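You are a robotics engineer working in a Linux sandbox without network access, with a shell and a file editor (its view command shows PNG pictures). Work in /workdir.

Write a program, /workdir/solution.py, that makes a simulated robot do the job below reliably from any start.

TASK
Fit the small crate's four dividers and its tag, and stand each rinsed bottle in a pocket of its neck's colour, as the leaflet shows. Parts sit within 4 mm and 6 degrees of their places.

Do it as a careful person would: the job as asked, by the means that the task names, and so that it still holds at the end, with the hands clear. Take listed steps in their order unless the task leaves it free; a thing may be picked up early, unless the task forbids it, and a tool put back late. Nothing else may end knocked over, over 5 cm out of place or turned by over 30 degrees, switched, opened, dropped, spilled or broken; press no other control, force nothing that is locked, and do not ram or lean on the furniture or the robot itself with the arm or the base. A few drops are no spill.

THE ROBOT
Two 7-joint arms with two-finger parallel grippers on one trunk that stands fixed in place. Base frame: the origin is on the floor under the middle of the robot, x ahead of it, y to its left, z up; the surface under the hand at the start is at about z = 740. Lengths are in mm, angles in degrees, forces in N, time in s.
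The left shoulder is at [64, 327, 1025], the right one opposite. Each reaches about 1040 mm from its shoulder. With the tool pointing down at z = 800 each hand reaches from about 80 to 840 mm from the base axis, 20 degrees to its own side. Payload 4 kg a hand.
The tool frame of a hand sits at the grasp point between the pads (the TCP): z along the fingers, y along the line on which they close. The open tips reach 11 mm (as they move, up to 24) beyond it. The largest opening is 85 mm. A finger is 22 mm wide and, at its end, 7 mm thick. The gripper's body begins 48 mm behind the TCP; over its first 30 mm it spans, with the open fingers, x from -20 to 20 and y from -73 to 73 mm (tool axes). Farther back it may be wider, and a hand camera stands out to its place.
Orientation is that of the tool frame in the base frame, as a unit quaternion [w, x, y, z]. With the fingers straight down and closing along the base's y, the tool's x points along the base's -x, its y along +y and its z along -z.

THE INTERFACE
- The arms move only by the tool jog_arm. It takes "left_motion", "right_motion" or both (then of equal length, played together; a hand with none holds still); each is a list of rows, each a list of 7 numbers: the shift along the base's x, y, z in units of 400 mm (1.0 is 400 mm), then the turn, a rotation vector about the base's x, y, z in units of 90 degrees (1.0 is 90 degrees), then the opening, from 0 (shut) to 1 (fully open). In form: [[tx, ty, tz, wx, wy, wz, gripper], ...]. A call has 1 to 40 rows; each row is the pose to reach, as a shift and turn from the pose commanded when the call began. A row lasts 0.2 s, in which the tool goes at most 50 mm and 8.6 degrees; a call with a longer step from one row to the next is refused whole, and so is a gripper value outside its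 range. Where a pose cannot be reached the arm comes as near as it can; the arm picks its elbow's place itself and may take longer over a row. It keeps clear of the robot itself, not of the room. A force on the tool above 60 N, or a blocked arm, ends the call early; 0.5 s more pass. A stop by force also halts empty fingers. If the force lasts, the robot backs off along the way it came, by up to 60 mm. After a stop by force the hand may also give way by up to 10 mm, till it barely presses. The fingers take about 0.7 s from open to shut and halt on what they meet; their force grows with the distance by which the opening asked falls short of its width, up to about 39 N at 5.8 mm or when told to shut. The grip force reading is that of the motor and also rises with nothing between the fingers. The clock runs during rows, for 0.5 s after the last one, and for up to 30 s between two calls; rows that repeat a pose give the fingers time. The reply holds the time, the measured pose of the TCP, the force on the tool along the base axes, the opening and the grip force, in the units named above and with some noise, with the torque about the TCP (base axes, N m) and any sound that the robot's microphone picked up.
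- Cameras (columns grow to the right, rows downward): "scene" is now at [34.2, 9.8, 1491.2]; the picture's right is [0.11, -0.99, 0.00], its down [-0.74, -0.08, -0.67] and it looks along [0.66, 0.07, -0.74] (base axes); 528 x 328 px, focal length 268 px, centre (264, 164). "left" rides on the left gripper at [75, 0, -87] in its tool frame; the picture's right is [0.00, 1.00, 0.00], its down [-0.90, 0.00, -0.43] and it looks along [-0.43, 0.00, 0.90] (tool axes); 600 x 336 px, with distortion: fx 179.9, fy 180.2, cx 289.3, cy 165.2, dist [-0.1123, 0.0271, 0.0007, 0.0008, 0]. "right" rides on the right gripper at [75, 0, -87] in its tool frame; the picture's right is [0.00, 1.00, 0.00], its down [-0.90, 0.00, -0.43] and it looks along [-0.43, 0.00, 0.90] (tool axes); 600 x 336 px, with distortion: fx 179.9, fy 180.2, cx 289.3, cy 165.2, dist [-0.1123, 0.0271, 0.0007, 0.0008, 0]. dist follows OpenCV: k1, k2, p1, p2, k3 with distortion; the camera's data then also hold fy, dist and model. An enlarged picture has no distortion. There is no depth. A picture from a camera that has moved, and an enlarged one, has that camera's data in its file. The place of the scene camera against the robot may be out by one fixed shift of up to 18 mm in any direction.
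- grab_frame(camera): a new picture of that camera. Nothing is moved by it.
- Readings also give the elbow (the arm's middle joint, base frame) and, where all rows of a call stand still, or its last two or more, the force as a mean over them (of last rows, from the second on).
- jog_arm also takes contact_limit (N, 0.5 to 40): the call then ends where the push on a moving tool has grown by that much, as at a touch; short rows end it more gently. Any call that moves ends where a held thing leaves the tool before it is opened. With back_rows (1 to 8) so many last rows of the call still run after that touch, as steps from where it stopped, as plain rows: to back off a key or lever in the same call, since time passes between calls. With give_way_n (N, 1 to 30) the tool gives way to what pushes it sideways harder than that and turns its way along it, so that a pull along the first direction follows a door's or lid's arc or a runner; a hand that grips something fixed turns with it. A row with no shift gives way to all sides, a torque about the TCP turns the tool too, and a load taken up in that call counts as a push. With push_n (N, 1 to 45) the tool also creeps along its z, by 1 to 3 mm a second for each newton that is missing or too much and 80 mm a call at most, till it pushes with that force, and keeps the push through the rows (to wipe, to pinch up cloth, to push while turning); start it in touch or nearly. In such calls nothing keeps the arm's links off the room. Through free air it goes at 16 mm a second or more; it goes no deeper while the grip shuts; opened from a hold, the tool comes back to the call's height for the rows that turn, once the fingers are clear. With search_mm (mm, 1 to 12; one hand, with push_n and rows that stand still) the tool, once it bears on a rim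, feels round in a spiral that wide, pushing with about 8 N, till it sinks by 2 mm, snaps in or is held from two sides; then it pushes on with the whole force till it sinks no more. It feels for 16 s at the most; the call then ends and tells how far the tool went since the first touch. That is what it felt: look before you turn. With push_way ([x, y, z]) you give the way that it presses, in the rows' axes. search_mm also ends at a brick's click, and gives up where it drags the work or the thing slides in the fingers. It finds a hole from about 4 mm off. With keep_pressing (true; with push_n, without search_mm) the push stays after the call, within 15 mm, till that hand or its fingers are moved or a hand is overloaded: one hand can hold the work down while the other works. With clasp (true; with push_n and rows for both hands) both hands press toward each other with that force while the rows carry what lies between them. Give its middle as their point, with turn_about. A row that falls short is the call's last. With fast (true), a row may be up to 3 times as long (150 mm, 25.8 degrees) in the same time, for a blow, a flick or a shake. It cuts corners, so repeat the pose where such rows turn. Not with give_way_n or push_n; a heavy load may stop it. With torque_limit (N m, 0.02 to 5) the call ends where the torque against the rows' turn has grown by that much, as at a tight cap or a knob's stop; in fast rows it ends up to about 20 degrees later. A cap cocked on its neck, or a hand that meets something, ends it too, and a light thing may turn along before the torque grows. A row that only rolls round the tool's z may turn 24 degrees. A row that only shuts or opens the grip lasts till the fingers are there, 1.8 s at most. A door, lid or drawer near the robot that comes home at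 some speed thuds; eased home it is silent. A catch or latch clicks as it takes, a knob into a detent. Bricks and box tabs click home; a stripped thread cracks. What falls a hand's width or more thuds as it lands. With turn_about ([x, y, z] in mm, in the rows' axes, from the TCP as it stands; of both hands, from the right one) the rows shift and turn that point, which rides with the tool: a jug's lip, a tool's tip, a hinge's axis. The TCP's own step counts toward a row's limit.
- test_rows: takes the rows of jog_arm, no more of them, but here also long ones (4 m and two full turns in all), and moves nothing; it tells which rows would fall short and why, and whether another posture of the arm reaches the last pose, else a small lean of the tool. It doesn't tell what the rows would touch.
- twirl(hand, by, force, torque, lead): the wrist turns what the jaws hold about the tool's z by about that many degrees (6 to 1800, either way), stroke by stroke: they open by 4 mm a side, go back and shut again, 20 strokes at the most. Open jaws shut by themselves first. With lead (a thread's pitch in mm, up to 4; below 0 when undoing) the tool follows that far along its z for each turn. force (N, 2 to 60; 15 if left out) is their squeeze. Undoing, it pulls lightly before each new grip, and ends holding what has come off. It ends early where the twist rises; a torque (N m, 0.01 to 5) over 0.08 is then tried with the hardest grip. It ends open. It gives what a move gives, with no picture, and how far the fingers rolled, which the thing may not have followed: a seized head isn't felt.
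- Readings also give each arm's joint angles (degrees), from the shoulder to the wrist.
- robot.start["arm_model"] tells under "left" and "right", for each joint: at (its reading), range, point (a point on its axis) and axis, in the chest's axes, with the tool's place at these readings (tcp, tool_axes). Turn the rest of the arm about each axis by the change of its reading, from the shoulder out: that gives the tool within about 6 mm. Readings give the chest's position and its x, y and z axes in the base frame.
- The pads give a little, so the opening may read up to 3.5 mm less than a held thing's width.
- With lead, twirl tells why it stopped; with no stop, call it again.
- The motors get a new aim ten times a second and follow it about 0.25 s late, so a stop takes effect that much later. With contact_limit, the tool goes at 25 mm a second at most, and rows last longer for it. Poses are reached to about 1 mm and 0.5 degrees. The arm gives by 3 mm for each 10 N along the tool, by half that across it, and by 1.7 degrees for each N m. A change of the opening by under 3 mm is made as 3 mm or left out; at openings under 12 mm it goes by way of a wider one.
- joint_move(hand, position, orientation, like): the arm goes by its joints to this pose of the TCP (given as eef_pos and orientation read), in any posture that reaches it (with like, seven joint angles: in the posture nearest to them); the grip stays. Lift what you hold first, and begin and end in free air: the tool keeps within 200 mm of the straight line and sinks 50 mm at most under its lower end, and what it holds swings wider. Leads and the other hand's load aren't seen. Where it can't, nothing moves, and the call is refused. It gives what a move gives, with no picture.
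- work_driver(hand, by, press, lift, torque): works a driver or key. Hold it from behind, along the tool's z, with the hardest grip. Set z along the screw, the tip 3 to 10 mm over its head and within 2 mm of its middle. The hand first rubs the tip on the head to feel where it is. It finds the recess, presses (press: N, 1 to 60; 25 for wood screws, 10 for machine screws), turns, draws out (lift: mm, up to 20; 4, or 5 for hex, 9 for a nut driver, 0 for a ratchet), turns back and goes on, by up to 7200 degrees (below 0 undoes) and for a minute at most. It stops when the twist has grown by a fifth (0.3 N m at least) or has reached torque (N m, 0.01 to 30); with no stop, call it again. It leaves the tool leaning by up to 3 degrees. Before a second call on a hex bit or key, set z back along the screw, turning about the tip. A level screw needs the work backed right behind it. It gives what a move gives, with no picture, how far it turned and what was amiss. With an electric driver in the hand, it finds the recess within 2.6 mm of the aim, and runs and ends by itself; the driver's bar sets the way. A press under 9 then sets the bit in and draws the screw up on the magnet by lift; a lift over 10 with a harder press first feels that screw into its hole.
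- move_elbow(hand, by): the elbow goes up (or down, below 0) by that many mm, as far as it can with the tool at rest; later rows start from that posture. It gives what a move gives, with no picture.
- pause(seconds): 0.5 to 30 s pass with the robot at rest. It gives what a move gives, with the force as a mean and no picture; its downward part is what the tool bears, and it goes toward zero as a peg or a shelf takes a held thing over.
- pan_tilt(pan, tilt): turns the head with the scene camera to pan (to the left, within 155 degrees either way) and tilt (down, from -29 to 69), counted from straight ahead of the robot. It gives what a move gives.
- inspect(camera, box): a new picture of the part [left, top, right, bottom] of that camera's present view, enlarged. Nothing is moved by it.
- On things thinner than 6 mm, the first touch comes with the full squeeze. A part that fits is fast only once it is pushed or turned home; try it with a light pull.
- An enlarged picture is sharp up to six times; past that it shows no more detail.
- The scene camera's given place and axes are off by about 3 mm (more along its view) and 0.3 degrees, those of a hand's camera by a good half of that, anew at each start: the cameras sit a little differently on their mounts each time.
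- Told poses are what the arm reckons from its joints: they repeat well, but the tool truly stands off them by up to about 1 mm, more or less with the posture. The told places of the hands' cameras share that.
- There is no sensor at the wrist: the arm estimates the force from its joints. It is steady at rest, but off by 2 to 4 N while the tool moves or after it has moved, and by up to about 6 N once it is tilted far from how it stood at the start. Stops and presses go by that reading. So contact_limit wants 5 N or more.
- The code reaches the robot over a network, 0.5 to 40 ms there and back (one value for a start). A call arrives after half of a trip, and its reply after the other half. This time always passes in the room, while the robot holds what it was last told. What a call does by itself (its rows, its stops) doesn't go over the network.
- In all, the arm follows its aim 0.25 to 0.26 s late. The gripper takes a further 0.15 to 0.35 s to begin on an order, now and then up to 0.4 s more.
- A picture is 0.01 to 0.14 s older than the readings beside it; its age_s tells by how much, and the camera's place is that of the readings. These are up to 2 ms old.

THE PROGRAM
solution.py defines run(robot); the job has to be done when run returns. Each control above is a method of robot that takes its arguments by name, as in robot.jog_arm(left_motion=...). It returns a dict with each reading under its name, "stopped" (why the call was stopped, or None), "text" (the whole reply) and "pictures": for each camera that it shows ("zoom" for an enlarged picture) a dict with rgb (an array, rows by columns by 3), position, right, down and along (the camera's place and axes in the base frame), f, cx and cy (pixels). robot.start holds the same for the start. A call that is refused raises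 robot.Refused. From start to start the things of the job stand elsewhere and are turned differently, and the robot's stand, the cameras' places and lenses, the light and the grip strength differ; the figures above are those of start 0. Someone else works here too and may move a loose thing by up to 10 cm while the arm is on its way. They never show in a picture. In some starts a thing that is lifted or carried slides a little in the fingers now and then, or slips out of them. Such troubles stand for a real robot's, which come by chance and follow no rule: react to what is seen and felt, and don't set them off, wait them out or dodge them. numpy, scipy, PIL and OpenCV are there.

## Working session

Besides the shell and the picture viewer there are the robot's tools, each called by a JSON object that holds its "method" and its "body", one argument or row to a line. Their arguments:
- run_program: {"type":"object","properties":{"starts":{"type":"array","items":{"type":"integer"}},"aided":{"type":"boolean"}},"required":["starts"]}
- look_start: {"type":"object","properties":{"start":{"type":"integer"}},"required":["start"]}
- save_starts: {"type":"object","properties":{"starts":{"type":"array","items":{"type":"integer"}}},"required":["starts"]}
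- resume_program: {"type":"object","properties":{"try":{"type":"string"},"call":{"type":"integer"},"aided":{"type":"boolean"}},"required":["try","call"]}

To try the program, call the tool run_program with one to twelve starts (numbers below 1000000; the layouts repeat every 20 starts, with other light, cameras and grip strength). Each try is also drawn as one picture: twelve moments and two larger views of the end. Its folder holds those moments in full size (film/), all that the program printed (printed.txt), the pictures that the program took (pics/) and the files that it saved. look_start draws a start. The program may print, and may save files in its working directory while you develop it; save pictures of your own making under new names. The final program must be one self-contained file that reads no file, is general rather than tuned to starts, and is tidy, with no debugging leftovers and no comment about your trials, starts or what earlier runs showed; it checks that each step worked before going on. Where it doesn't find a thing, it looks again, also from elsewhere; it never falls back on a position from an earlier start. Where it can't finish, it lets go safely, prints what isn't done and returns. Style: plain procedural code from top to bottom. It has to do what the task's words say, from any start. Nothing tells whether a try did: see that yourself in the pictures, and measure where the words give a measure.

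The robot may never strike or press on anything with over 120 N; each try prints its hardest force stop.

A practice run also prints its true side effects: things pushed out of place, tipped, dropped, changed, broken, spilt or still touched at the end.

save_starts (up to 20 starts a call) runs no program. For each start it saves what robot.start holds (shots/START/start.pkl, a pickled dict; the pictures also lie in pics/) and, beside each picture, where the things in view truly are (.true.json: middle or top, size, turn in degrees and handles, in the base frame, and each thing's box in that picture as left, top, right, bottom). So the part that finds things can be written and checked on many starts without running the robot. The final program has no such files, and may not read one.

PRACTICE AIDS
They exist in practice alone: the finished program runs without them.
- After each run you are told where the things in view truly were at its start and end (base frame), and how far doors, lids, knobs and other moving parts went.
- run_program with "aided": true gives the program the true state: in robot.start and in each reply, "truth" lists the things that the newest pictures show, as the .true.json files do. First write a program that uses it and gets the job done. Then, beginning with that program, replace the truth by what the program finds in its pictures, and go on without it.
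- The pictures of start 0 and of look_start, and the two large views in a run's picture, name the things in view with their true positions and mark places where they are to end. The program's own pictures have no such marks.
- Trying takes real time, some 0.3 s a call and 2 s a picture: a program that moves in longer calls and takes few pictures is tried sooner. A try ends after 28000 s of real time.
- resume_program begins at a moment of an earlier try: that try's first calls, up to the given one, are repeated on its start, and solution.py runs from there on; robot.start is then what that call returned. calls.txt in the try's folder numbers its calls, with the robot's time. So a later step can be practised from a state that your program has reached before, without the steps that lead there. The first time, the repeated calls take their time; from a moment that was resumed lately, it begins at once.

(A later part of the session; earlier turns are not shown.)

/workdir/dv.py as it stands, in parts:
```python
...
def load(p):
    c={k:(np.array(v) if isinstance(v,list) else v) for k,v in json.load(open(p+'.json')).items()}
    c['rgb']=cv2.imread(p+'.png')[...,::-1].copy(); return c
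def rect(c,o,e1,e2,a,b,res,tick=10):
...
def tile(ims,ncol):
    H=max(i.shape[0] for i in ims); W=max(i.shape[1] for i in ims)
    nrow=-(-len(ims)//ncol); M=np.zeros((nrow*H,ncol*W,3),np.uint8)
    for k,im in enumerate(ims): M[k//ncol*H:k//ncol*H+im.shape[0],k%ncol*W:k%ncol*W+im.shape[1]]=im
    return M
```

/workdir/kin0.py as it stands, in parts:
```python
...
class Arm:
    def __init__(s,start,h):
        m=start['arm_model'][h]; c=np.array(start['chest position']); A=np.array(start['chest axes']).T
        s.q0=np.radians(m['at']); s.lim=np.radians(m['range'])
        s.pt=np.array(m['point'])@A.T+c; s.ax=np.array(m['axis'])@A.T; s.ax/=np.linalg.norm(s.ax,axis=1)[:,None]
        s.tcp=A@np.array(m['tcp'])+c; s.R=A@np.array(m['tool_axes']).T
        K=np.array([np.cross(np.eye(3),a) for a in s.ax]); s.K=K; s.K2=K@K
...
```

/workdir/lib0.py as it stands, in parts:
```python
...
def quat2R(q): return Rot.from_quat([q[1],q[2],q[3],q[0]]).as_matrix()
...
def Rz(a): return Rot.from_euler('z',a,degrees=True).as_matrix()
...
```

View /workdir/v/a.png

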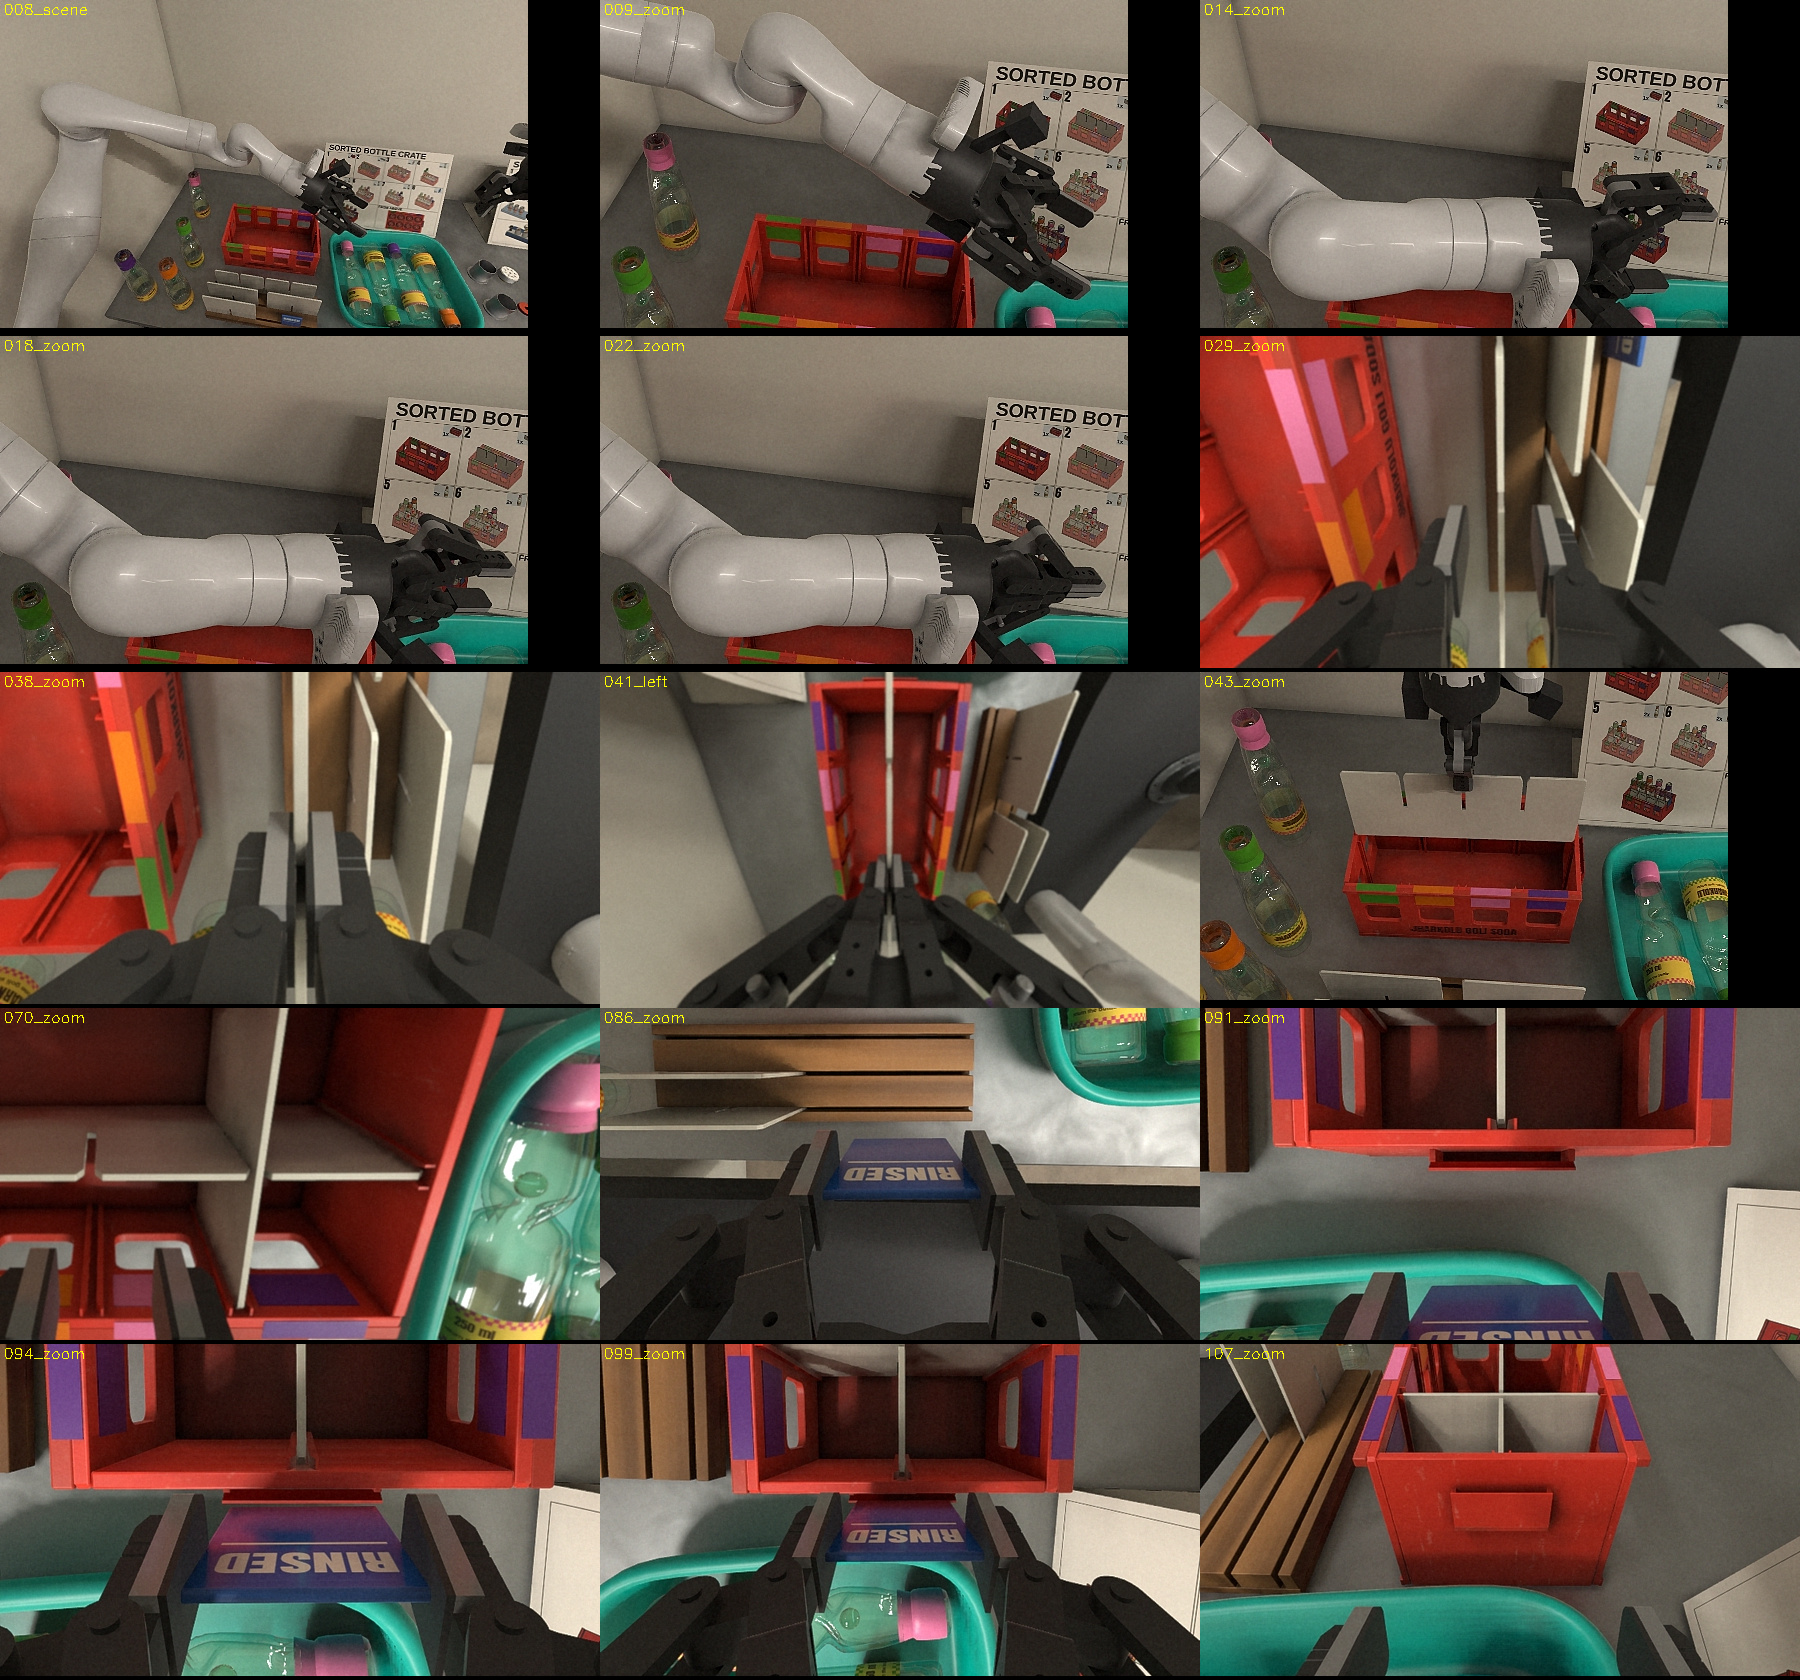

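```bash
cd /workdir
python3 -c "
from dv import *
P='runs/006_start7/pics/'
ex=Rz(-87)[:,0]; ey=Rz(-87)[:,1]; ez=np.array([0,0,1.]); C=np.array([488,74,0.])-4.5*ex
a=rect(load(P+'042_scene'),np.array([488.7,71.4,984.9]),ex,ez,(-130,130),(-40,330),0.5,20)
c=load(P+'009_zoom'); R=quat2R([-0.476, -0.542, 0.611, -0.326]); print(R, R.T@(c['position']-[403.6, -133.0, 1069.2]))
a2=rect(load(P+'043_zoom'),np.array([488.7,71.4,984.9]),ex,ez,(-150,150),(-130,150),0.5,20)
b=rect(load(P+'107_zoom'),C+150*ex,ey,ez,(-50,50),(790,870),0.2,10)
cv2.imwrite('v/a.png',tile([a,a2,b],3))
P='runs/005_start0/pics/'
c=load(P+'051_zoom'); ax=Rz(8)[:,0]; ay=Rz(8)[:,1]
d=rect(c,np.array([599,-194,772.]),-ax,-ay,(-140,140),(-120,120),0.25,20)
c=load('runs/004_start7/pics/036_zoom'); B=np.array([390,302,740.]); v=B-c['position']; v[2]=0; v/=np.linalg.norm(v)
e=rect(c,B,np.cross(v,ez),ez,(-50,50),(-40,260),0.3,20)
cv2.imwrite('v/b.png',np.hstack([np.pad(d,((0,40),(0,0),(0,0))),e]))
"

```

```text
[[ 0.04 -0.97 -0.23]
 [-0.35  0.2  -0.91]
 [ 0.94  0.12 -0.33]] [ 339.39  433.66 -200.22]
```

View /workdir/v/a.png

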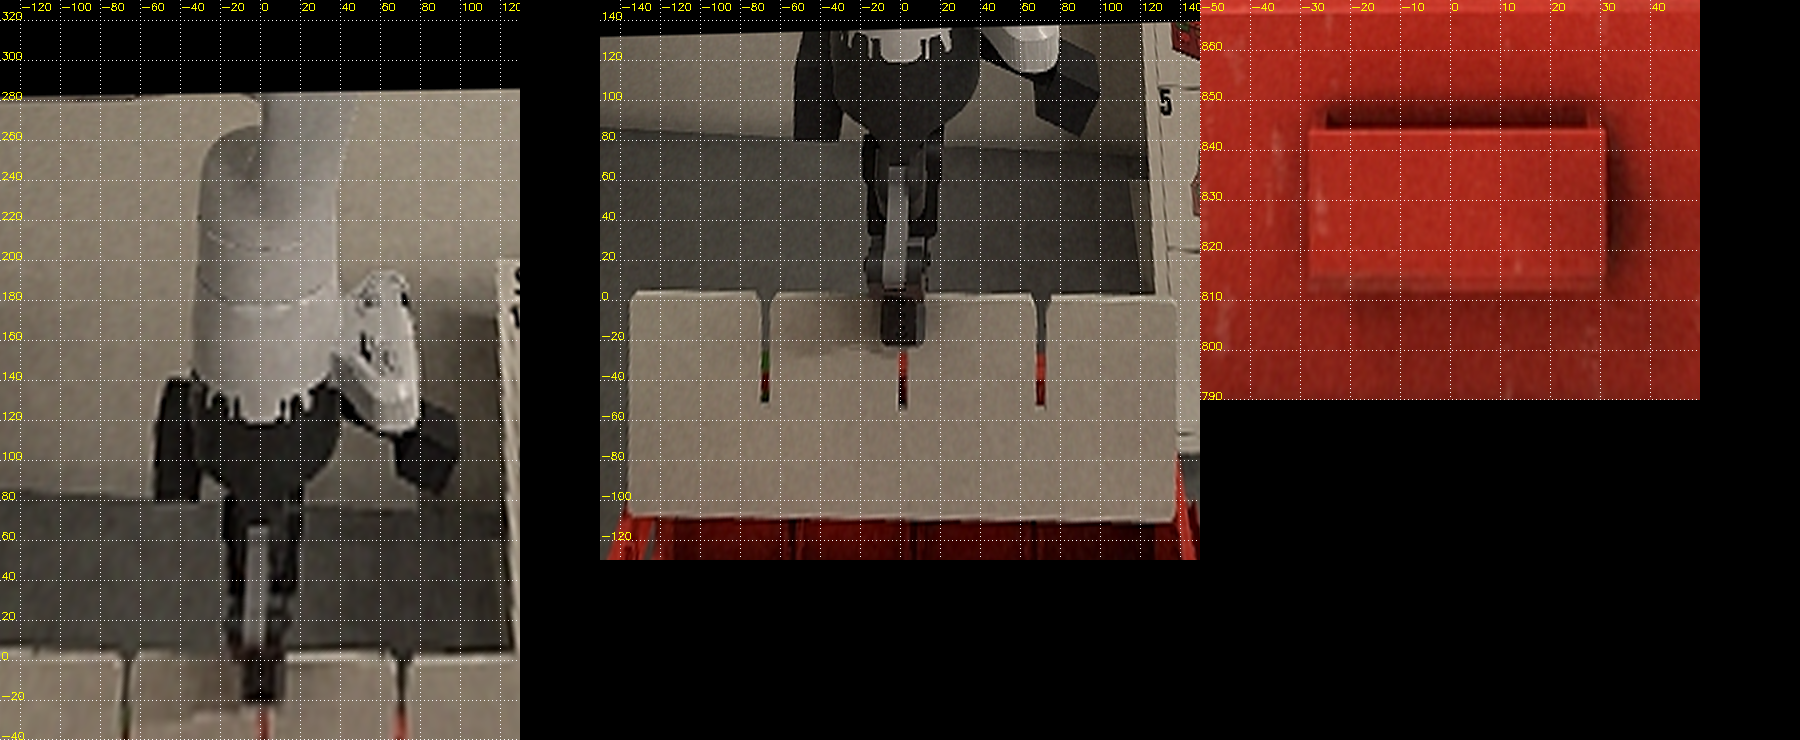

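View /workdir/v/b.png

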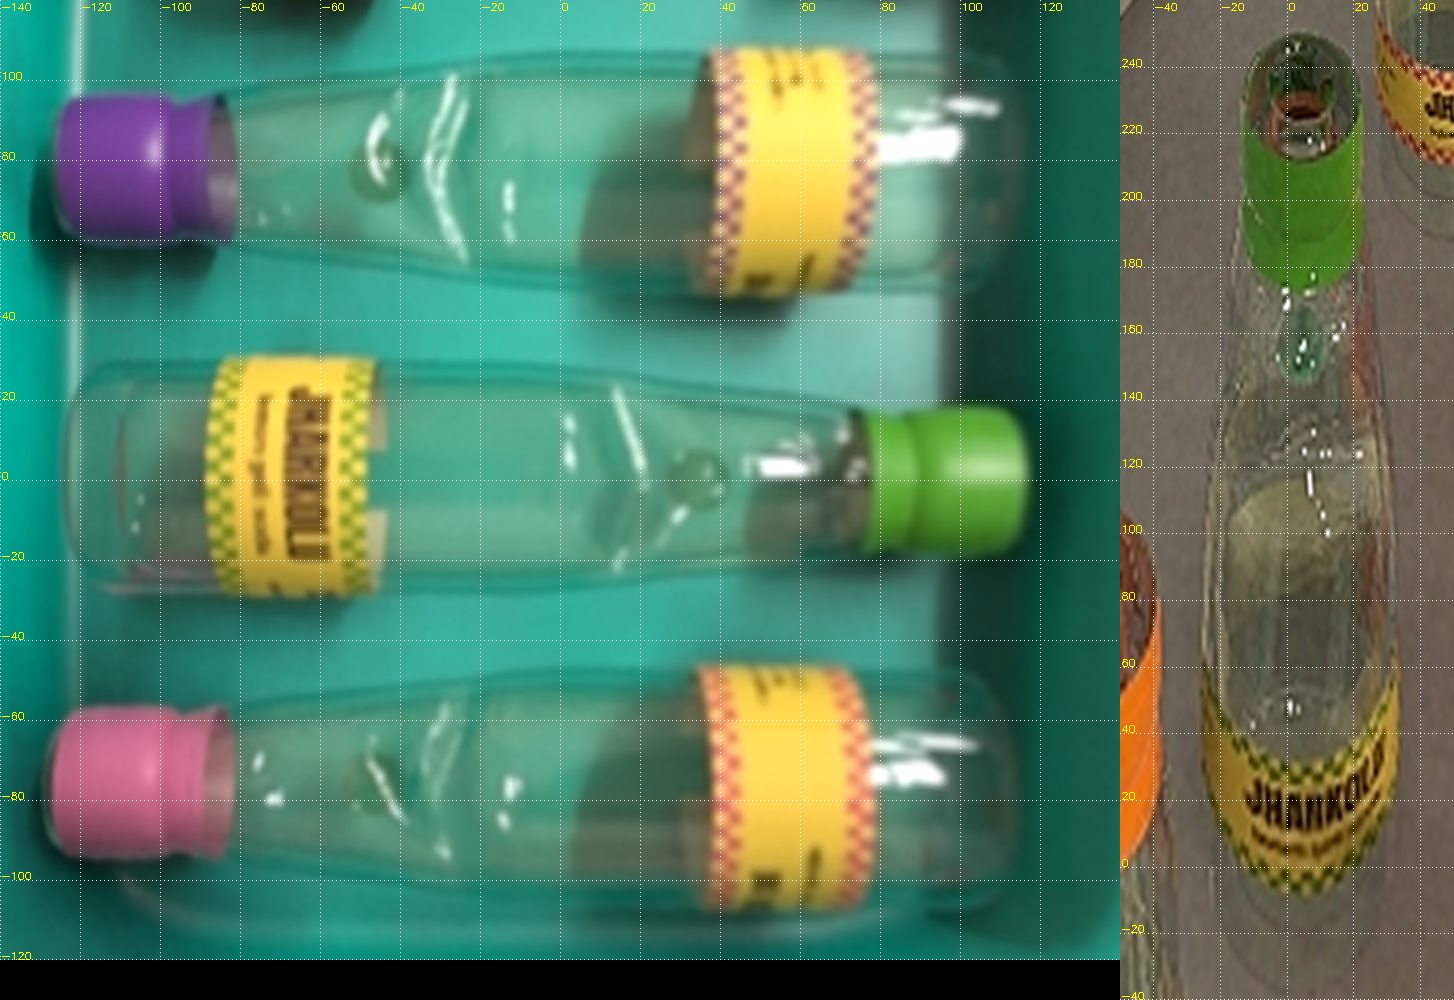

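```bash
cd /workdir
mkdir -p src; cat > src/a_base.py <<'EOF'
"""Fit the crate's dividers, sort the bottles into it and put its tag in, in the leaflet's order.

Lengths are in mm and angles in degrees, in the robot's base frame. The crate's own frame has
its origin in the middle of the pockets and x toward the purple end.
"""
import itertools
import math

import cv2
import numpy as np
from scipy.optimize import least_squares
from scipy.sparse.csgraph import dijkstra
from scipy.spatial.transform import Rotation

# ---------------------------------------------------------------------------- the things

TABLE = 740.0
COLOURS = ("green", "orange", "pink", "purple")
PITCH = 69.0                       # from pocket to pocket
RIM = TABLE + 120.0
FLOOR = TABLE + 6.0                # inside the crate
CRATE_HALF = np.array([153.0, 82.0])
HOLDER_X, HOLDER_TOP, HOLDER_FLOOR = 146.3, TABLE + 102.0, TABLE + 75.0
LONG, SHORT, DIVIDER_HEIGHT, THICK = 274.0, 136.0, 110.0, 3.0
TAG_WIDTH, TAG_HEIGHT = 50.0, 75.0
RACK_FLOOR = TABLE + 8.0
RACK_HALF = np.array([150.0, 46.0])
TUB_RIM = TABLE + 70.0
BOTTLE_HEIGHT, BOTTLE_RADIUS, COLLAR_RADIUS = 228.0, 29.0, 18.0
COLLAR_GRIP, BODY_GRIP = 215.0, 100.0      # above the bottle's foot
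CLUTTER_TOP = TABLE + 270.0        # nothing on the table is taller

# ---------------------------------------------------------------------------- the robot

UP = np.array([0.0, 0.0, 1.0])
FINGERS_DOWN = np.diag([1.0, -1.0, -1.0])  # the hand's camera is on the far side
HOME = np.array([0.0, 0.0, 0.0, 70.0, 0.0, 80.0, 0.0])
WRIST_BACK = 309.0                 # from the TCP to the wrist's middle
WRIST_REACH = 715.0                # from the shoulder, with the elbow still a little bent
FULL_OPENING = 85.0
UNFIT = 1000.0                     # the cost from which a route is not taken

S = {}    # the robot, its latest readings and its models
W = {}    # what has been seen of the table


class Setback(Exception):
    """A step did not work; it may be tried again after a new look."""


# ---------------------------------------------------------------------------- geometry

def unit(v):
    return np.asarray(v, float) / np.linalg.norm(v, axis=-1, keepdims=True)


def turn_by(vector):
    """The rotation matrix of a rotation vector in degrees."""
    return Rotation.from_rotvec(vector, degrees=True).as_matrix()


def turn_between(a, b):
    """The rotation vector, in degrees, that takes the frames a to the frames b."""
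    return Rotation.from_matrix(b @ np.swapaxes(a, -1, -2)).as_rotvec(degrees=True)


def yawed(angle):
    c, s = math.cos(math.radians(angle)), math.sin(math.radians(angle))
    return np.array([[c, -s, 0.0], [s, c, 0.0], [0.0, 0.0, 1.0]])


def heading(v):
    return math.degrees(math.atan2(v[1], v[0]))


def wrapped(angle):
    return (angle + 180.0) % 360.0 - 180.0


def frame(z, x):
    """The frame with this z axis whose x axis is nearest to x."""
    z = unit(z)
    x = unit(x - z * np.dot(x, z))
    return np.stack([x, np.cross(z, x), z], axis=1)


def pointing(yaw, tilt=0.0):
    """The tool with its camera toward yaw and its fingers leaning that way by tilt."""
    return yawed(yaw) @ turn_by([0.0, -tilt, 0.0]) @ FINGERS_DOWN


def at_height(p, z):
    return np.array([p[0], p[1], z])


def placed(place, points):
    """Points of a thing's own frame in the base frame; place is its x, y and yaw."""
    return np.asarray(points, float) @ yawed(place[2]).T + [place[0], place[1], 0.0]


def box_distance(points, place, half, top):
    """How far the points are from a box that stands on the table; below 0 inside it."""
    local = (points - [place[0], place[1], 0.0]) @ yawed(place[2])
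    d = np.stack([abs(local[..., 0]) - half[0], abs(local[..., 1]) - half[1], local[..., 2] - top], -1)
    return np.linalg.norm(np.maximum(d, 0.0), axis=-1) + np.minimum(d.max(-1), 0.0)


def segment_distance(points, a, b):
    along = np.clip(((points - a) * (b - a)).sum(-1) / (((b - a) ** 2).sum(-1) + 1e-9), 0.0, 1.0)
    return np.linalg.norm(points - a - along[..., None] * (b - a), axis=-1)


def pocket(crate, colour, side):
    """The middle of a pocket's floor."""
    return placed(crate, [(COLOURS.index(colour) - 1.5) * PITCH, side * PITCH / 2, FLOOR])


# ---------------------------------------------------------------------------- readings and moves

def call(control, **arguments):
    reply = getattr(S["robot"], control)(**arguments)
    if "left_eef_pos" in reply:
        S["now"] = reply
    return reply


def pose(hand):
    w, x, y, z = S["now"][hand + "_orientation"]
    return np.array(S["now"][hand + "_eef_pos"], float), Rotation.from_quat([x, y, z, w]).as_matrix()


def joints(hand):
    return np.array(S["now"][hand + "_joint angles"], float)


def opening(hand):
    return S["now"][hand + "_opening"]


def other(hand):
    return "right" if hand == "left" else "left"


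def send(hand, path, **options):
    """Run poses as rows of one call and return why it stopped, if it did."""
    p0, R0 = pose(hand)
    grip = S["grip"][hand] / FULL_OPENING
    rows = [[float(v) for v in (*(p - p0) / 400.0, *turn_between(R0, R) / 90.0, grip)] for p, R in path]
    return call("jog_arm", **{hand + "_motion": rows}, **options)["stopped"]


def eased(a, b, step):
    """The poses of a straight move from a to b that starts and ends gently."""
    turn = turn_between(a[1], b[1])
    count = math.ceil(max(np.linalg.norm(b[0] - a[0]) / step, np.linalg.norm(turn) / (step / 5.6), 1e-6)) + 2
    speed = np.minimum(np.minimum(np.arange(1, count + 1), np.arange(count, 0, -1)), 3)
    return [(a[0] + f * (b[0] - a[0]), turn_by(f * turn) @ a[1]) for f in np.cumsum(speed) / speed.sum()]


def move(hand, *poses, step=45.0):
    """Go through the poses in straight lines, in free air."""
    for goal in poses:
        path = eased(pose(hand), goal, step)
        for first in range(0, len(path), 22):
            stopped = send(hand, path[first:first + 22])
            if stopped:
                raise Setback(stopped)
        if np.linalg.norm(pose(hand)[0] - goal[0]) > 12.0:
            raise Setback(f"the {hand} hand fell short")


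def settle(hand, goal):
    """Go to a pose and take out what the readings show to be left over."""
    move(hand, goal, step=30.0)
    for _ in range(2):
        p, R = pose(hand)
        if np.linalg.norm(p - goal[0]) < 0.5 and np.linalg.norm(turn_between(R, goal[1])) < 0.2:
            break
        send(hand, [goal, goal])


def feel(hand, goal, limit=7.0):
    """Creep to a pose; True if something was touched on the way."""
    p, R = pose(hand)
    count = math.ceil(np.linalg.norm(goal[0] - p) / 20.0 + 1e-6)
    turn = turn_between(R, goal[1])
    path = [(p + (goal[0] - p) * k / count, turn_by(turn * k / count) @ R) for k in range(1, count + 1)]
    return bool(send(hand, path, contact_limit=limit))


def set_grip(hand, width):
    if abs(width - S["grip"][hand]) > 1.0:
        S["grip"][hand] = width
        send(hand, [pose(hand)] * 2)


def shifted(hand, by):
    p, R = pose(hand)
    return p + by, R


EOF
cat > src/b_plan.py <<'EOF'
# ---------------------------------------------------------------------------- the arms' model

def read_arm_model(start, hand):
    model = start["arm_model"][hand]
    chest, axes = np.array(start["chest position"]), np.array(start["chest axes"]).T
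    spin = np.array([np.cross(np.eye(3), axis) for axis in unit(np.array(model["axis"]) @ axes.T)])
    points = np.array(model["point"]) @ axes.T + chest
    return {"at": np.array(model["at"]), "range": np.array(model["range"]), "points": points,
            "axes": unit(np.array(model["axis"]) @ axes.T), "spin": spin, "spin2": spin @ spin,
            "tcp": axes @ model["tcp"] + chest, "tool": axes @ np.array(model["tool_axes"]).T,
            "shoulder": at_height(points[0], points[1][2])}


def forward(hand, q):
    """For rows of joint angles: the TCP, the tool's frame, and each joint's point and axis."""
    arm = S["arm"][hand]
    change = np.radians(np.atleast_2d(q) - arm["at"])[..., None, None]
    turns = np.eye(3) + np.sin(change) * arm["spin"] + (1 - np.cos(change)) * arm["spin2"]
    R, t = np.tile(np.eye(3), (len(turns), 1, 1)), np.zeros((len(turns), 3))
    points, axes = np.zeros((2, len(turns), 7, 3))
    for j in range(7):
        points[:, j], axes[:, j] = R @ arm["points"][j] + t, R @ arm["axes"][j]
        R = R @ turns[:, j]
        t = points[:, j] - R @ arm["points"][j]
    return R @ arm["tcp"] + t, R @ arm["tool"], points, axes


def inverse(hand, p, R, q, rounds):
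    """Joint angles near q for the poses, by least motion as in jog_arm, and how far they miss."""
    low, high = S["arm"][hand]["range"].T
    for _ in range(rounds):
        tcp, tool, points, axes = forward(hand, q)
        error = np.hstack([(p - tcp) / 300.0, np.radians(turn_between(tool, R))])
        jacobian = np.concatenate([np.cross(axes, tcp[:, None] - points) / 300.0, axes], 2)
        square = jacobian.transpose(0, 2, 1) @ jacobian + 1e-3 * np.eye(6)
        change = (jacobian @ np.linalg.solve(square, error[..., None]))[..., 0]
        change *= np.minimum(1.0, 0.5 / (abs(change).max(1, keepdims=True) + 1e-9))
        q = np.clip(q + np.degrees(change), low, high)
    return q, 300.0 * np.linalg.norm(error, axis=1)


def hand_balls(width):
    """Balls (x, y, z, radius) in the tool's frame that enclose the hand; the first four are its pads."""
    pairs = [(0, width / 2 + 4, 12, 10), (0, width / 2 + 7, -10, 12), (0, width / 2 + 20, -36, 14),
             (0, 52, -70, 18), (0, 20, -66, 21), (58, 25, -150, 25)]
    single = [(-38, 0, -96, 19), (-38, 0, -122, 19), (82, 0, -104, 27), (0, 0, -115, 41),
              (0, 0, -165, 41), (0, 0, -215, 41), (0, 0, -262, 45), (0, 0, -WRIST_BACK, 50)]
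    return np.array([(x, side * y, z, r) for x, y, z, r in pairs for side in (1, -1)] + single, float)


def balls_at(p, R, balls):
    return p[..., None, :] + balls[:, :3] @ np.swapaxes(R, -1, -2)


def link_balls(points):
    """Middles of balls of radius 50 along the upper arm and the forearm."""
    shoulder, elbow, wrist = points[:, 1], points[:, 3], points[:, 5]
    return np.stack([shoulder + f * (elbow - shoulder) for f in (0.4, 0.6, 0.8, 1.0)]
                    + [elbow + f * (wrist - elbow) for f in (0.25, 0.5, 0.75)], 1)


def arm_balls(hand, q, width):
    """Middles and radii of the balls that enclose a whole arm."""
    tcp, tool, points, _ = forward(hand, q)
    balls = hand_balls(width)
    return (np.concatenate([balls_at(tcp, tool, balls), link_balls(points)], 1),
            np.concatenate([balls[:, 3], np.full(7, 50.0)]))


# ---------------------------------------------------------------------------- choosing routes

def penalty(margin, hard, soft):
    """0 where the margin is ample, growing as it shrinks, and unfit under the hard bound."""
    return 30.0 * np.clip((soft - margin) / (soft - hard), 0.0, 3.0) ** 2 + UNFIT * (margin < hard)


def bottle_distance(points, bottle):
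    foot, axis = bottle["foot"], bottle["axis"]
    body = segment_distance(points, foot + 25.0 * axis, foot + 125.0 * axis) - BOTTLE_RADIUS
    neck = segment_distance(points, foot + 125.0 * axis, foot + 213.0 * axis) - COLLAR_RADIUS - 3.0
    return np.minimum(body, neck)


def wall_distance(points):
    """Walls stand left of and behind the table, no nearer than the things on it."""
    return np.minimum(W["left_bound"] - points[..., 1], W["far_bound"] - points[..., 0])


def clearance(points, radii, spare):
    """How far the balls keep from the bottles, the walls and the robot's mast."""
    gap = np.minimum(wall_distance(points), np.linalg.norm(points[..., :2], axis=-1) - 110.0)
    for bottle in W["bottles"]:
        if bottle is not spare:
            gap = np.minimum(gap, bottle_distance(points, bottle))
    return (gap - radii).min(-1)


def low_clearance(points, radii):
    """How far the balls keep from the table, the crate, the rack and the tub."""
    gap = points[..., 2] - TABLE
    for place, half, top in W["boxes"].values():
        gap = np.minimum(gap, box_distance(points, place, half, top))
    return (gap - radii).min(-1)


def posture_cost(hand, q, width):
    """What speaks against postures: joints near their ends, links near the room or the other arm."""
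    low, high = S["arm"][hand]["range"].T
    points, radii = arm_balls(hand, q, width)
    theirs, their_radii = arm_balls(other(hand), joints(other(hand)), opening(other(hand)))
    apart = np.linalg.norm(points[:, :, None] - theirs[0], axis=-1) - radii[:, None] - their_radii
    return (penalty(np.minimum(q - low, high - q).min(1), 4.0, 20.0)
            + 0.5 * np.minimum(penalty(abs(q[:, 5]), 0.0, 20.0), 60.0)
            + penalty(clearance(points[:, -7:], radii[-7:], None), 0.0, 40.0)
            + penalty(points[:, -7:, 2].min(1) - 50.0 - RIM, 0.0, 40.0)
            + penalty(apart.min((1, 2)), 15.0, 50.0))


def wrist_span(hand, p, R):
    return np.linalg.norm(p - WRIST_BACK * R[..., 2] - S["arm"][hand]["shoulder"], axis=-1)


def within_reach(hand, p, R):
    """The pose, drawn level toward the shoulder as far as the arm's length asks."""
    out = p - WRIST_BACK * R[:, 2] - S["arm"][hand]["shoulder"]
    level = np.hypot(out[0], out[1])
    allowed = math.sqrt(max((WRIST_REACH - 15.0) ** 2 - out[2] ** 2, 100.0 ** 2))
    return p - at_height(out, 0.0) * max(0.0, 1.0 - allowed / level), R


def raised(hand, p, R):
    """The pose, lifted until the whole hand is over everything on the table."""
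    balls = hand_balls(FULL_OPENING)
    lowest = (balls_at(p, R, balls)[:, 2] - balls[:, 3]).min()
    return within_reach(hand, p + UP * max(0.0, CLUTTER_TOP + 10.0 - lowest), R)


def sampled(routes):
    """Routes of equally many poses, filled in with poses along their straight moves."""
    P = np.array([[p for p, _ in route] for route in routes])
    R = np.array([[r for _, r in route] for route in routes])
    places, frames = [P[:, 0]], [R[:, 0]]
    for k in range(1, P.shape[1]):
        shift, turn = P[:, k] - P[:, k - 1], turn_between(R[:, k - 1], R[:, k])
        count = math.ceil(max(np.linalg.norm(shift, axis=1).max() / 35.0,
                              np.linalg.norm(turn, axis=1).max() / 12.0, 0.1))
        for f in np.arange(1, count + 1) / count:
            places.append(P[:, k - 1] + f * shift)
            frames.append(turn_by(f * turn) @ R[:, k - 1])
    return np.stack(places, 1), np.stack(frames, 1)


def hand_cost(hand, routes, width, spare=None):
    """What speaks against routes, as far as the hand alone tells."""
    P, R = sampled(routes)
    balls = hand_balls(width)
    points = balls_at(P, R, balls)
    return (penalty(clearance(points, balls[:, 3], spare).min(1), 1.0, 18.0)
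            + penalty(low_clearance(points[..., 4:, :], balls[4:, 3]).min(1), 1.0, 12.0)
            + penalty(WRIST_REACH + 12.0 - wrist_span(hand, P, R).max(1), 0.0, 45.0))


def swing_cost(hand, start, goals):
    """What speaks against going by the joints from one posture to each of the goals."""
    q = (start + np.linspace(0.05, 1.0, 14)[:, None, None] * (goals - start)).reshape(-1, 7)
    points, radii = arm_balls(hand, q, FULL_OPENING)
    cost = (posture_cost(hand, q, FULL_OPENING)
            + penalty((points[..., 2] - radii).min(1) - CLUTTER_TOP, -20.0, 0.0)
            + penalty((wall_distance(points) - radii).min(1), -10.0, 10.0))
    return cost.reshape(14, -1).max(0) + abs(goals - start).max(1) / 15.0


def seeds(hand, p, R):
    """Postures to search from: the elbow up and swung to either side, the hand rolled both ways."""
    out = p - WRIST_BACK * R[:, 2] - S["arm"][hand]["shoulder"]
    toward = heading(out) * (-1.0 if hand == "left" else 1.0)
    return [[toward + swing, 25.0, 1.2 * swing, 85.0, 0.0, 65.0, roll]
            for swing in (-35.0, 0.0, 25.0, 50.0) for roll in (-110.0, 0.0, 110.0)]


def choose(hand, routes, costs, width, spare=None, from_here=False):
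    """The best of the routes: its number, the posture to begin it in and its cost.

    With from_here the routes begin at the present pose, in the present posture; else the arm
    comes down to them from above and may choose its posture there.
    """
    if from_here:
        routes = [[pose(hand)] + route for route in routes]
    else:
        routes = [[raised(hand, *route[0])] + route for route in routes]
    costs = np.asarray(costs, float) + hand_cost(hand, routes, width, spare)
    best = None, None, UNFIT
    for batch in np.array_split(np.argsort(costs), math.ceil(len(costs) / 24))[:5]:
        if costs[batch[0]] >= best[2]:
            break
        starts = [[joints(hand)] + ([] if from_here else seeds(hand, *routes[i][0])) for i in batch]
        which = np.repeat(np.arange(len(batch)), len(starts[0]))
        P, R = sampled([routes[i] for i in batch])
        first, miss = inverse(hand, P[which, 0], R[which, 0], np.concatenate(starts), 25)
        which, first = which[miss < 2.0], first[miss < 2.0]
        if len(which) == 0:
            continue
        q, worst = first, np.zeros(len(which))
        for k in range(P.shape[1]):
            q, miss = inverse(hand, P[which, k], R[which, k], q, 3)
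            worst = np.maximum(worst, posture_cost(hand, q, width) + UNFIT * (miss > 4.0))
        total = costs[batch[which]] + worst
        if not from_here:
            total += np.minimum(swing_cost(hand, joints(hand), first), 15.0 + swing_cost(hand, HOME, first))
        k = total.argmin()
        if total[k] < best[2]:
            best = int(batch[which[k]]), first[k], total[k]
    return best


def swing(hand, goal, splits=2):
    """Go to a posture by the joints, in shorter legs if the robot refuses the whole."""
    start = joints(hand)
    if abs(goal - start).max() < 1.5:
        return
    tcp, tool, _, _ = forward(hand, goal)
    x, y, z, w = Rotation.from_matrix(tool[0]).as_quat()
    try:
        reply = call("joint_move", hand=hand, position=tcp[0].tolist(), like=goal.tolist(),
                     orientation=[float(w), float(x), float(y), float(z)])
    except S["robot"].Refused as refusal:
        if splits == 0:
            raise Setback(str(refusal))
        swing(hand, (start + goal) / 2, splits - 1)
        swing(hand, goal, splits - 1)
        return
    if reply["stopped"]:
        raise Setback(reply["stopped"])


def rise(hand):
    """Lift the hand over everything on the table."""
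    goal = raised(hand, *pose(hand))
    if np.linalg.norm(goal[0] - pose(hand)[0]) > 8.0:
        move(hand, goal)


def go_home(hand):
    if abs(joints(hand) - HOME).max() > 5.0:
        rise(hand)
        swing(hand, HOME)


def begin_route(hand, what, routes, costs, width, spare=None):
    """Choose among the routes, bring the hand to the first pose of the best and return its number."""
    rise(hand)
    best, posture, _ = choose(hand, routes, costs, width, spare)
    if best is None:
        raise Setback(f"the {hand} hand has no clear way to {what}")
    if swing_cost(hand, joints(hand), posture[None])[0] > 15.0 + swing_cost(hand, HOME, posture[None])[0]:
        swing(hand, HOME)
    set_grip(hand, width)
    swing(hand, posture)
    move(hand, routes[best][0])
    return best


def carry_route(hand, what, routes, costs, spare=None):
    """The number of the best route that goes on from the present posture."""
    best = choose(hand, routes, costs, opening(hand) + 12.0, spare, from_here=True)[0]
    if best is None:
        raise Setback(f"the {hand} hand has no clear way to {what}")
    return best


EOF
```

```text
(no output)
```

```bash
cd /workdir; ls -la src; python3 -c "
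exec(open('src/a_base.py').read()+open('src/b_plan.py').read()); print('ok')"
```

```text
total 32
drwxr-xr-x 2 agent agent  4096 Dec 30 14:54 .
drwxr-xr-x 8 agent agent  4096 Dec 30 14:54 ..
-rw-r--r-- 1 agent agent  6997 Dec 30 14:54 a_base.py
-rw-r--r-- 1 agent agent 12451 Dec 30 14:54 b_plan.py
ok
```

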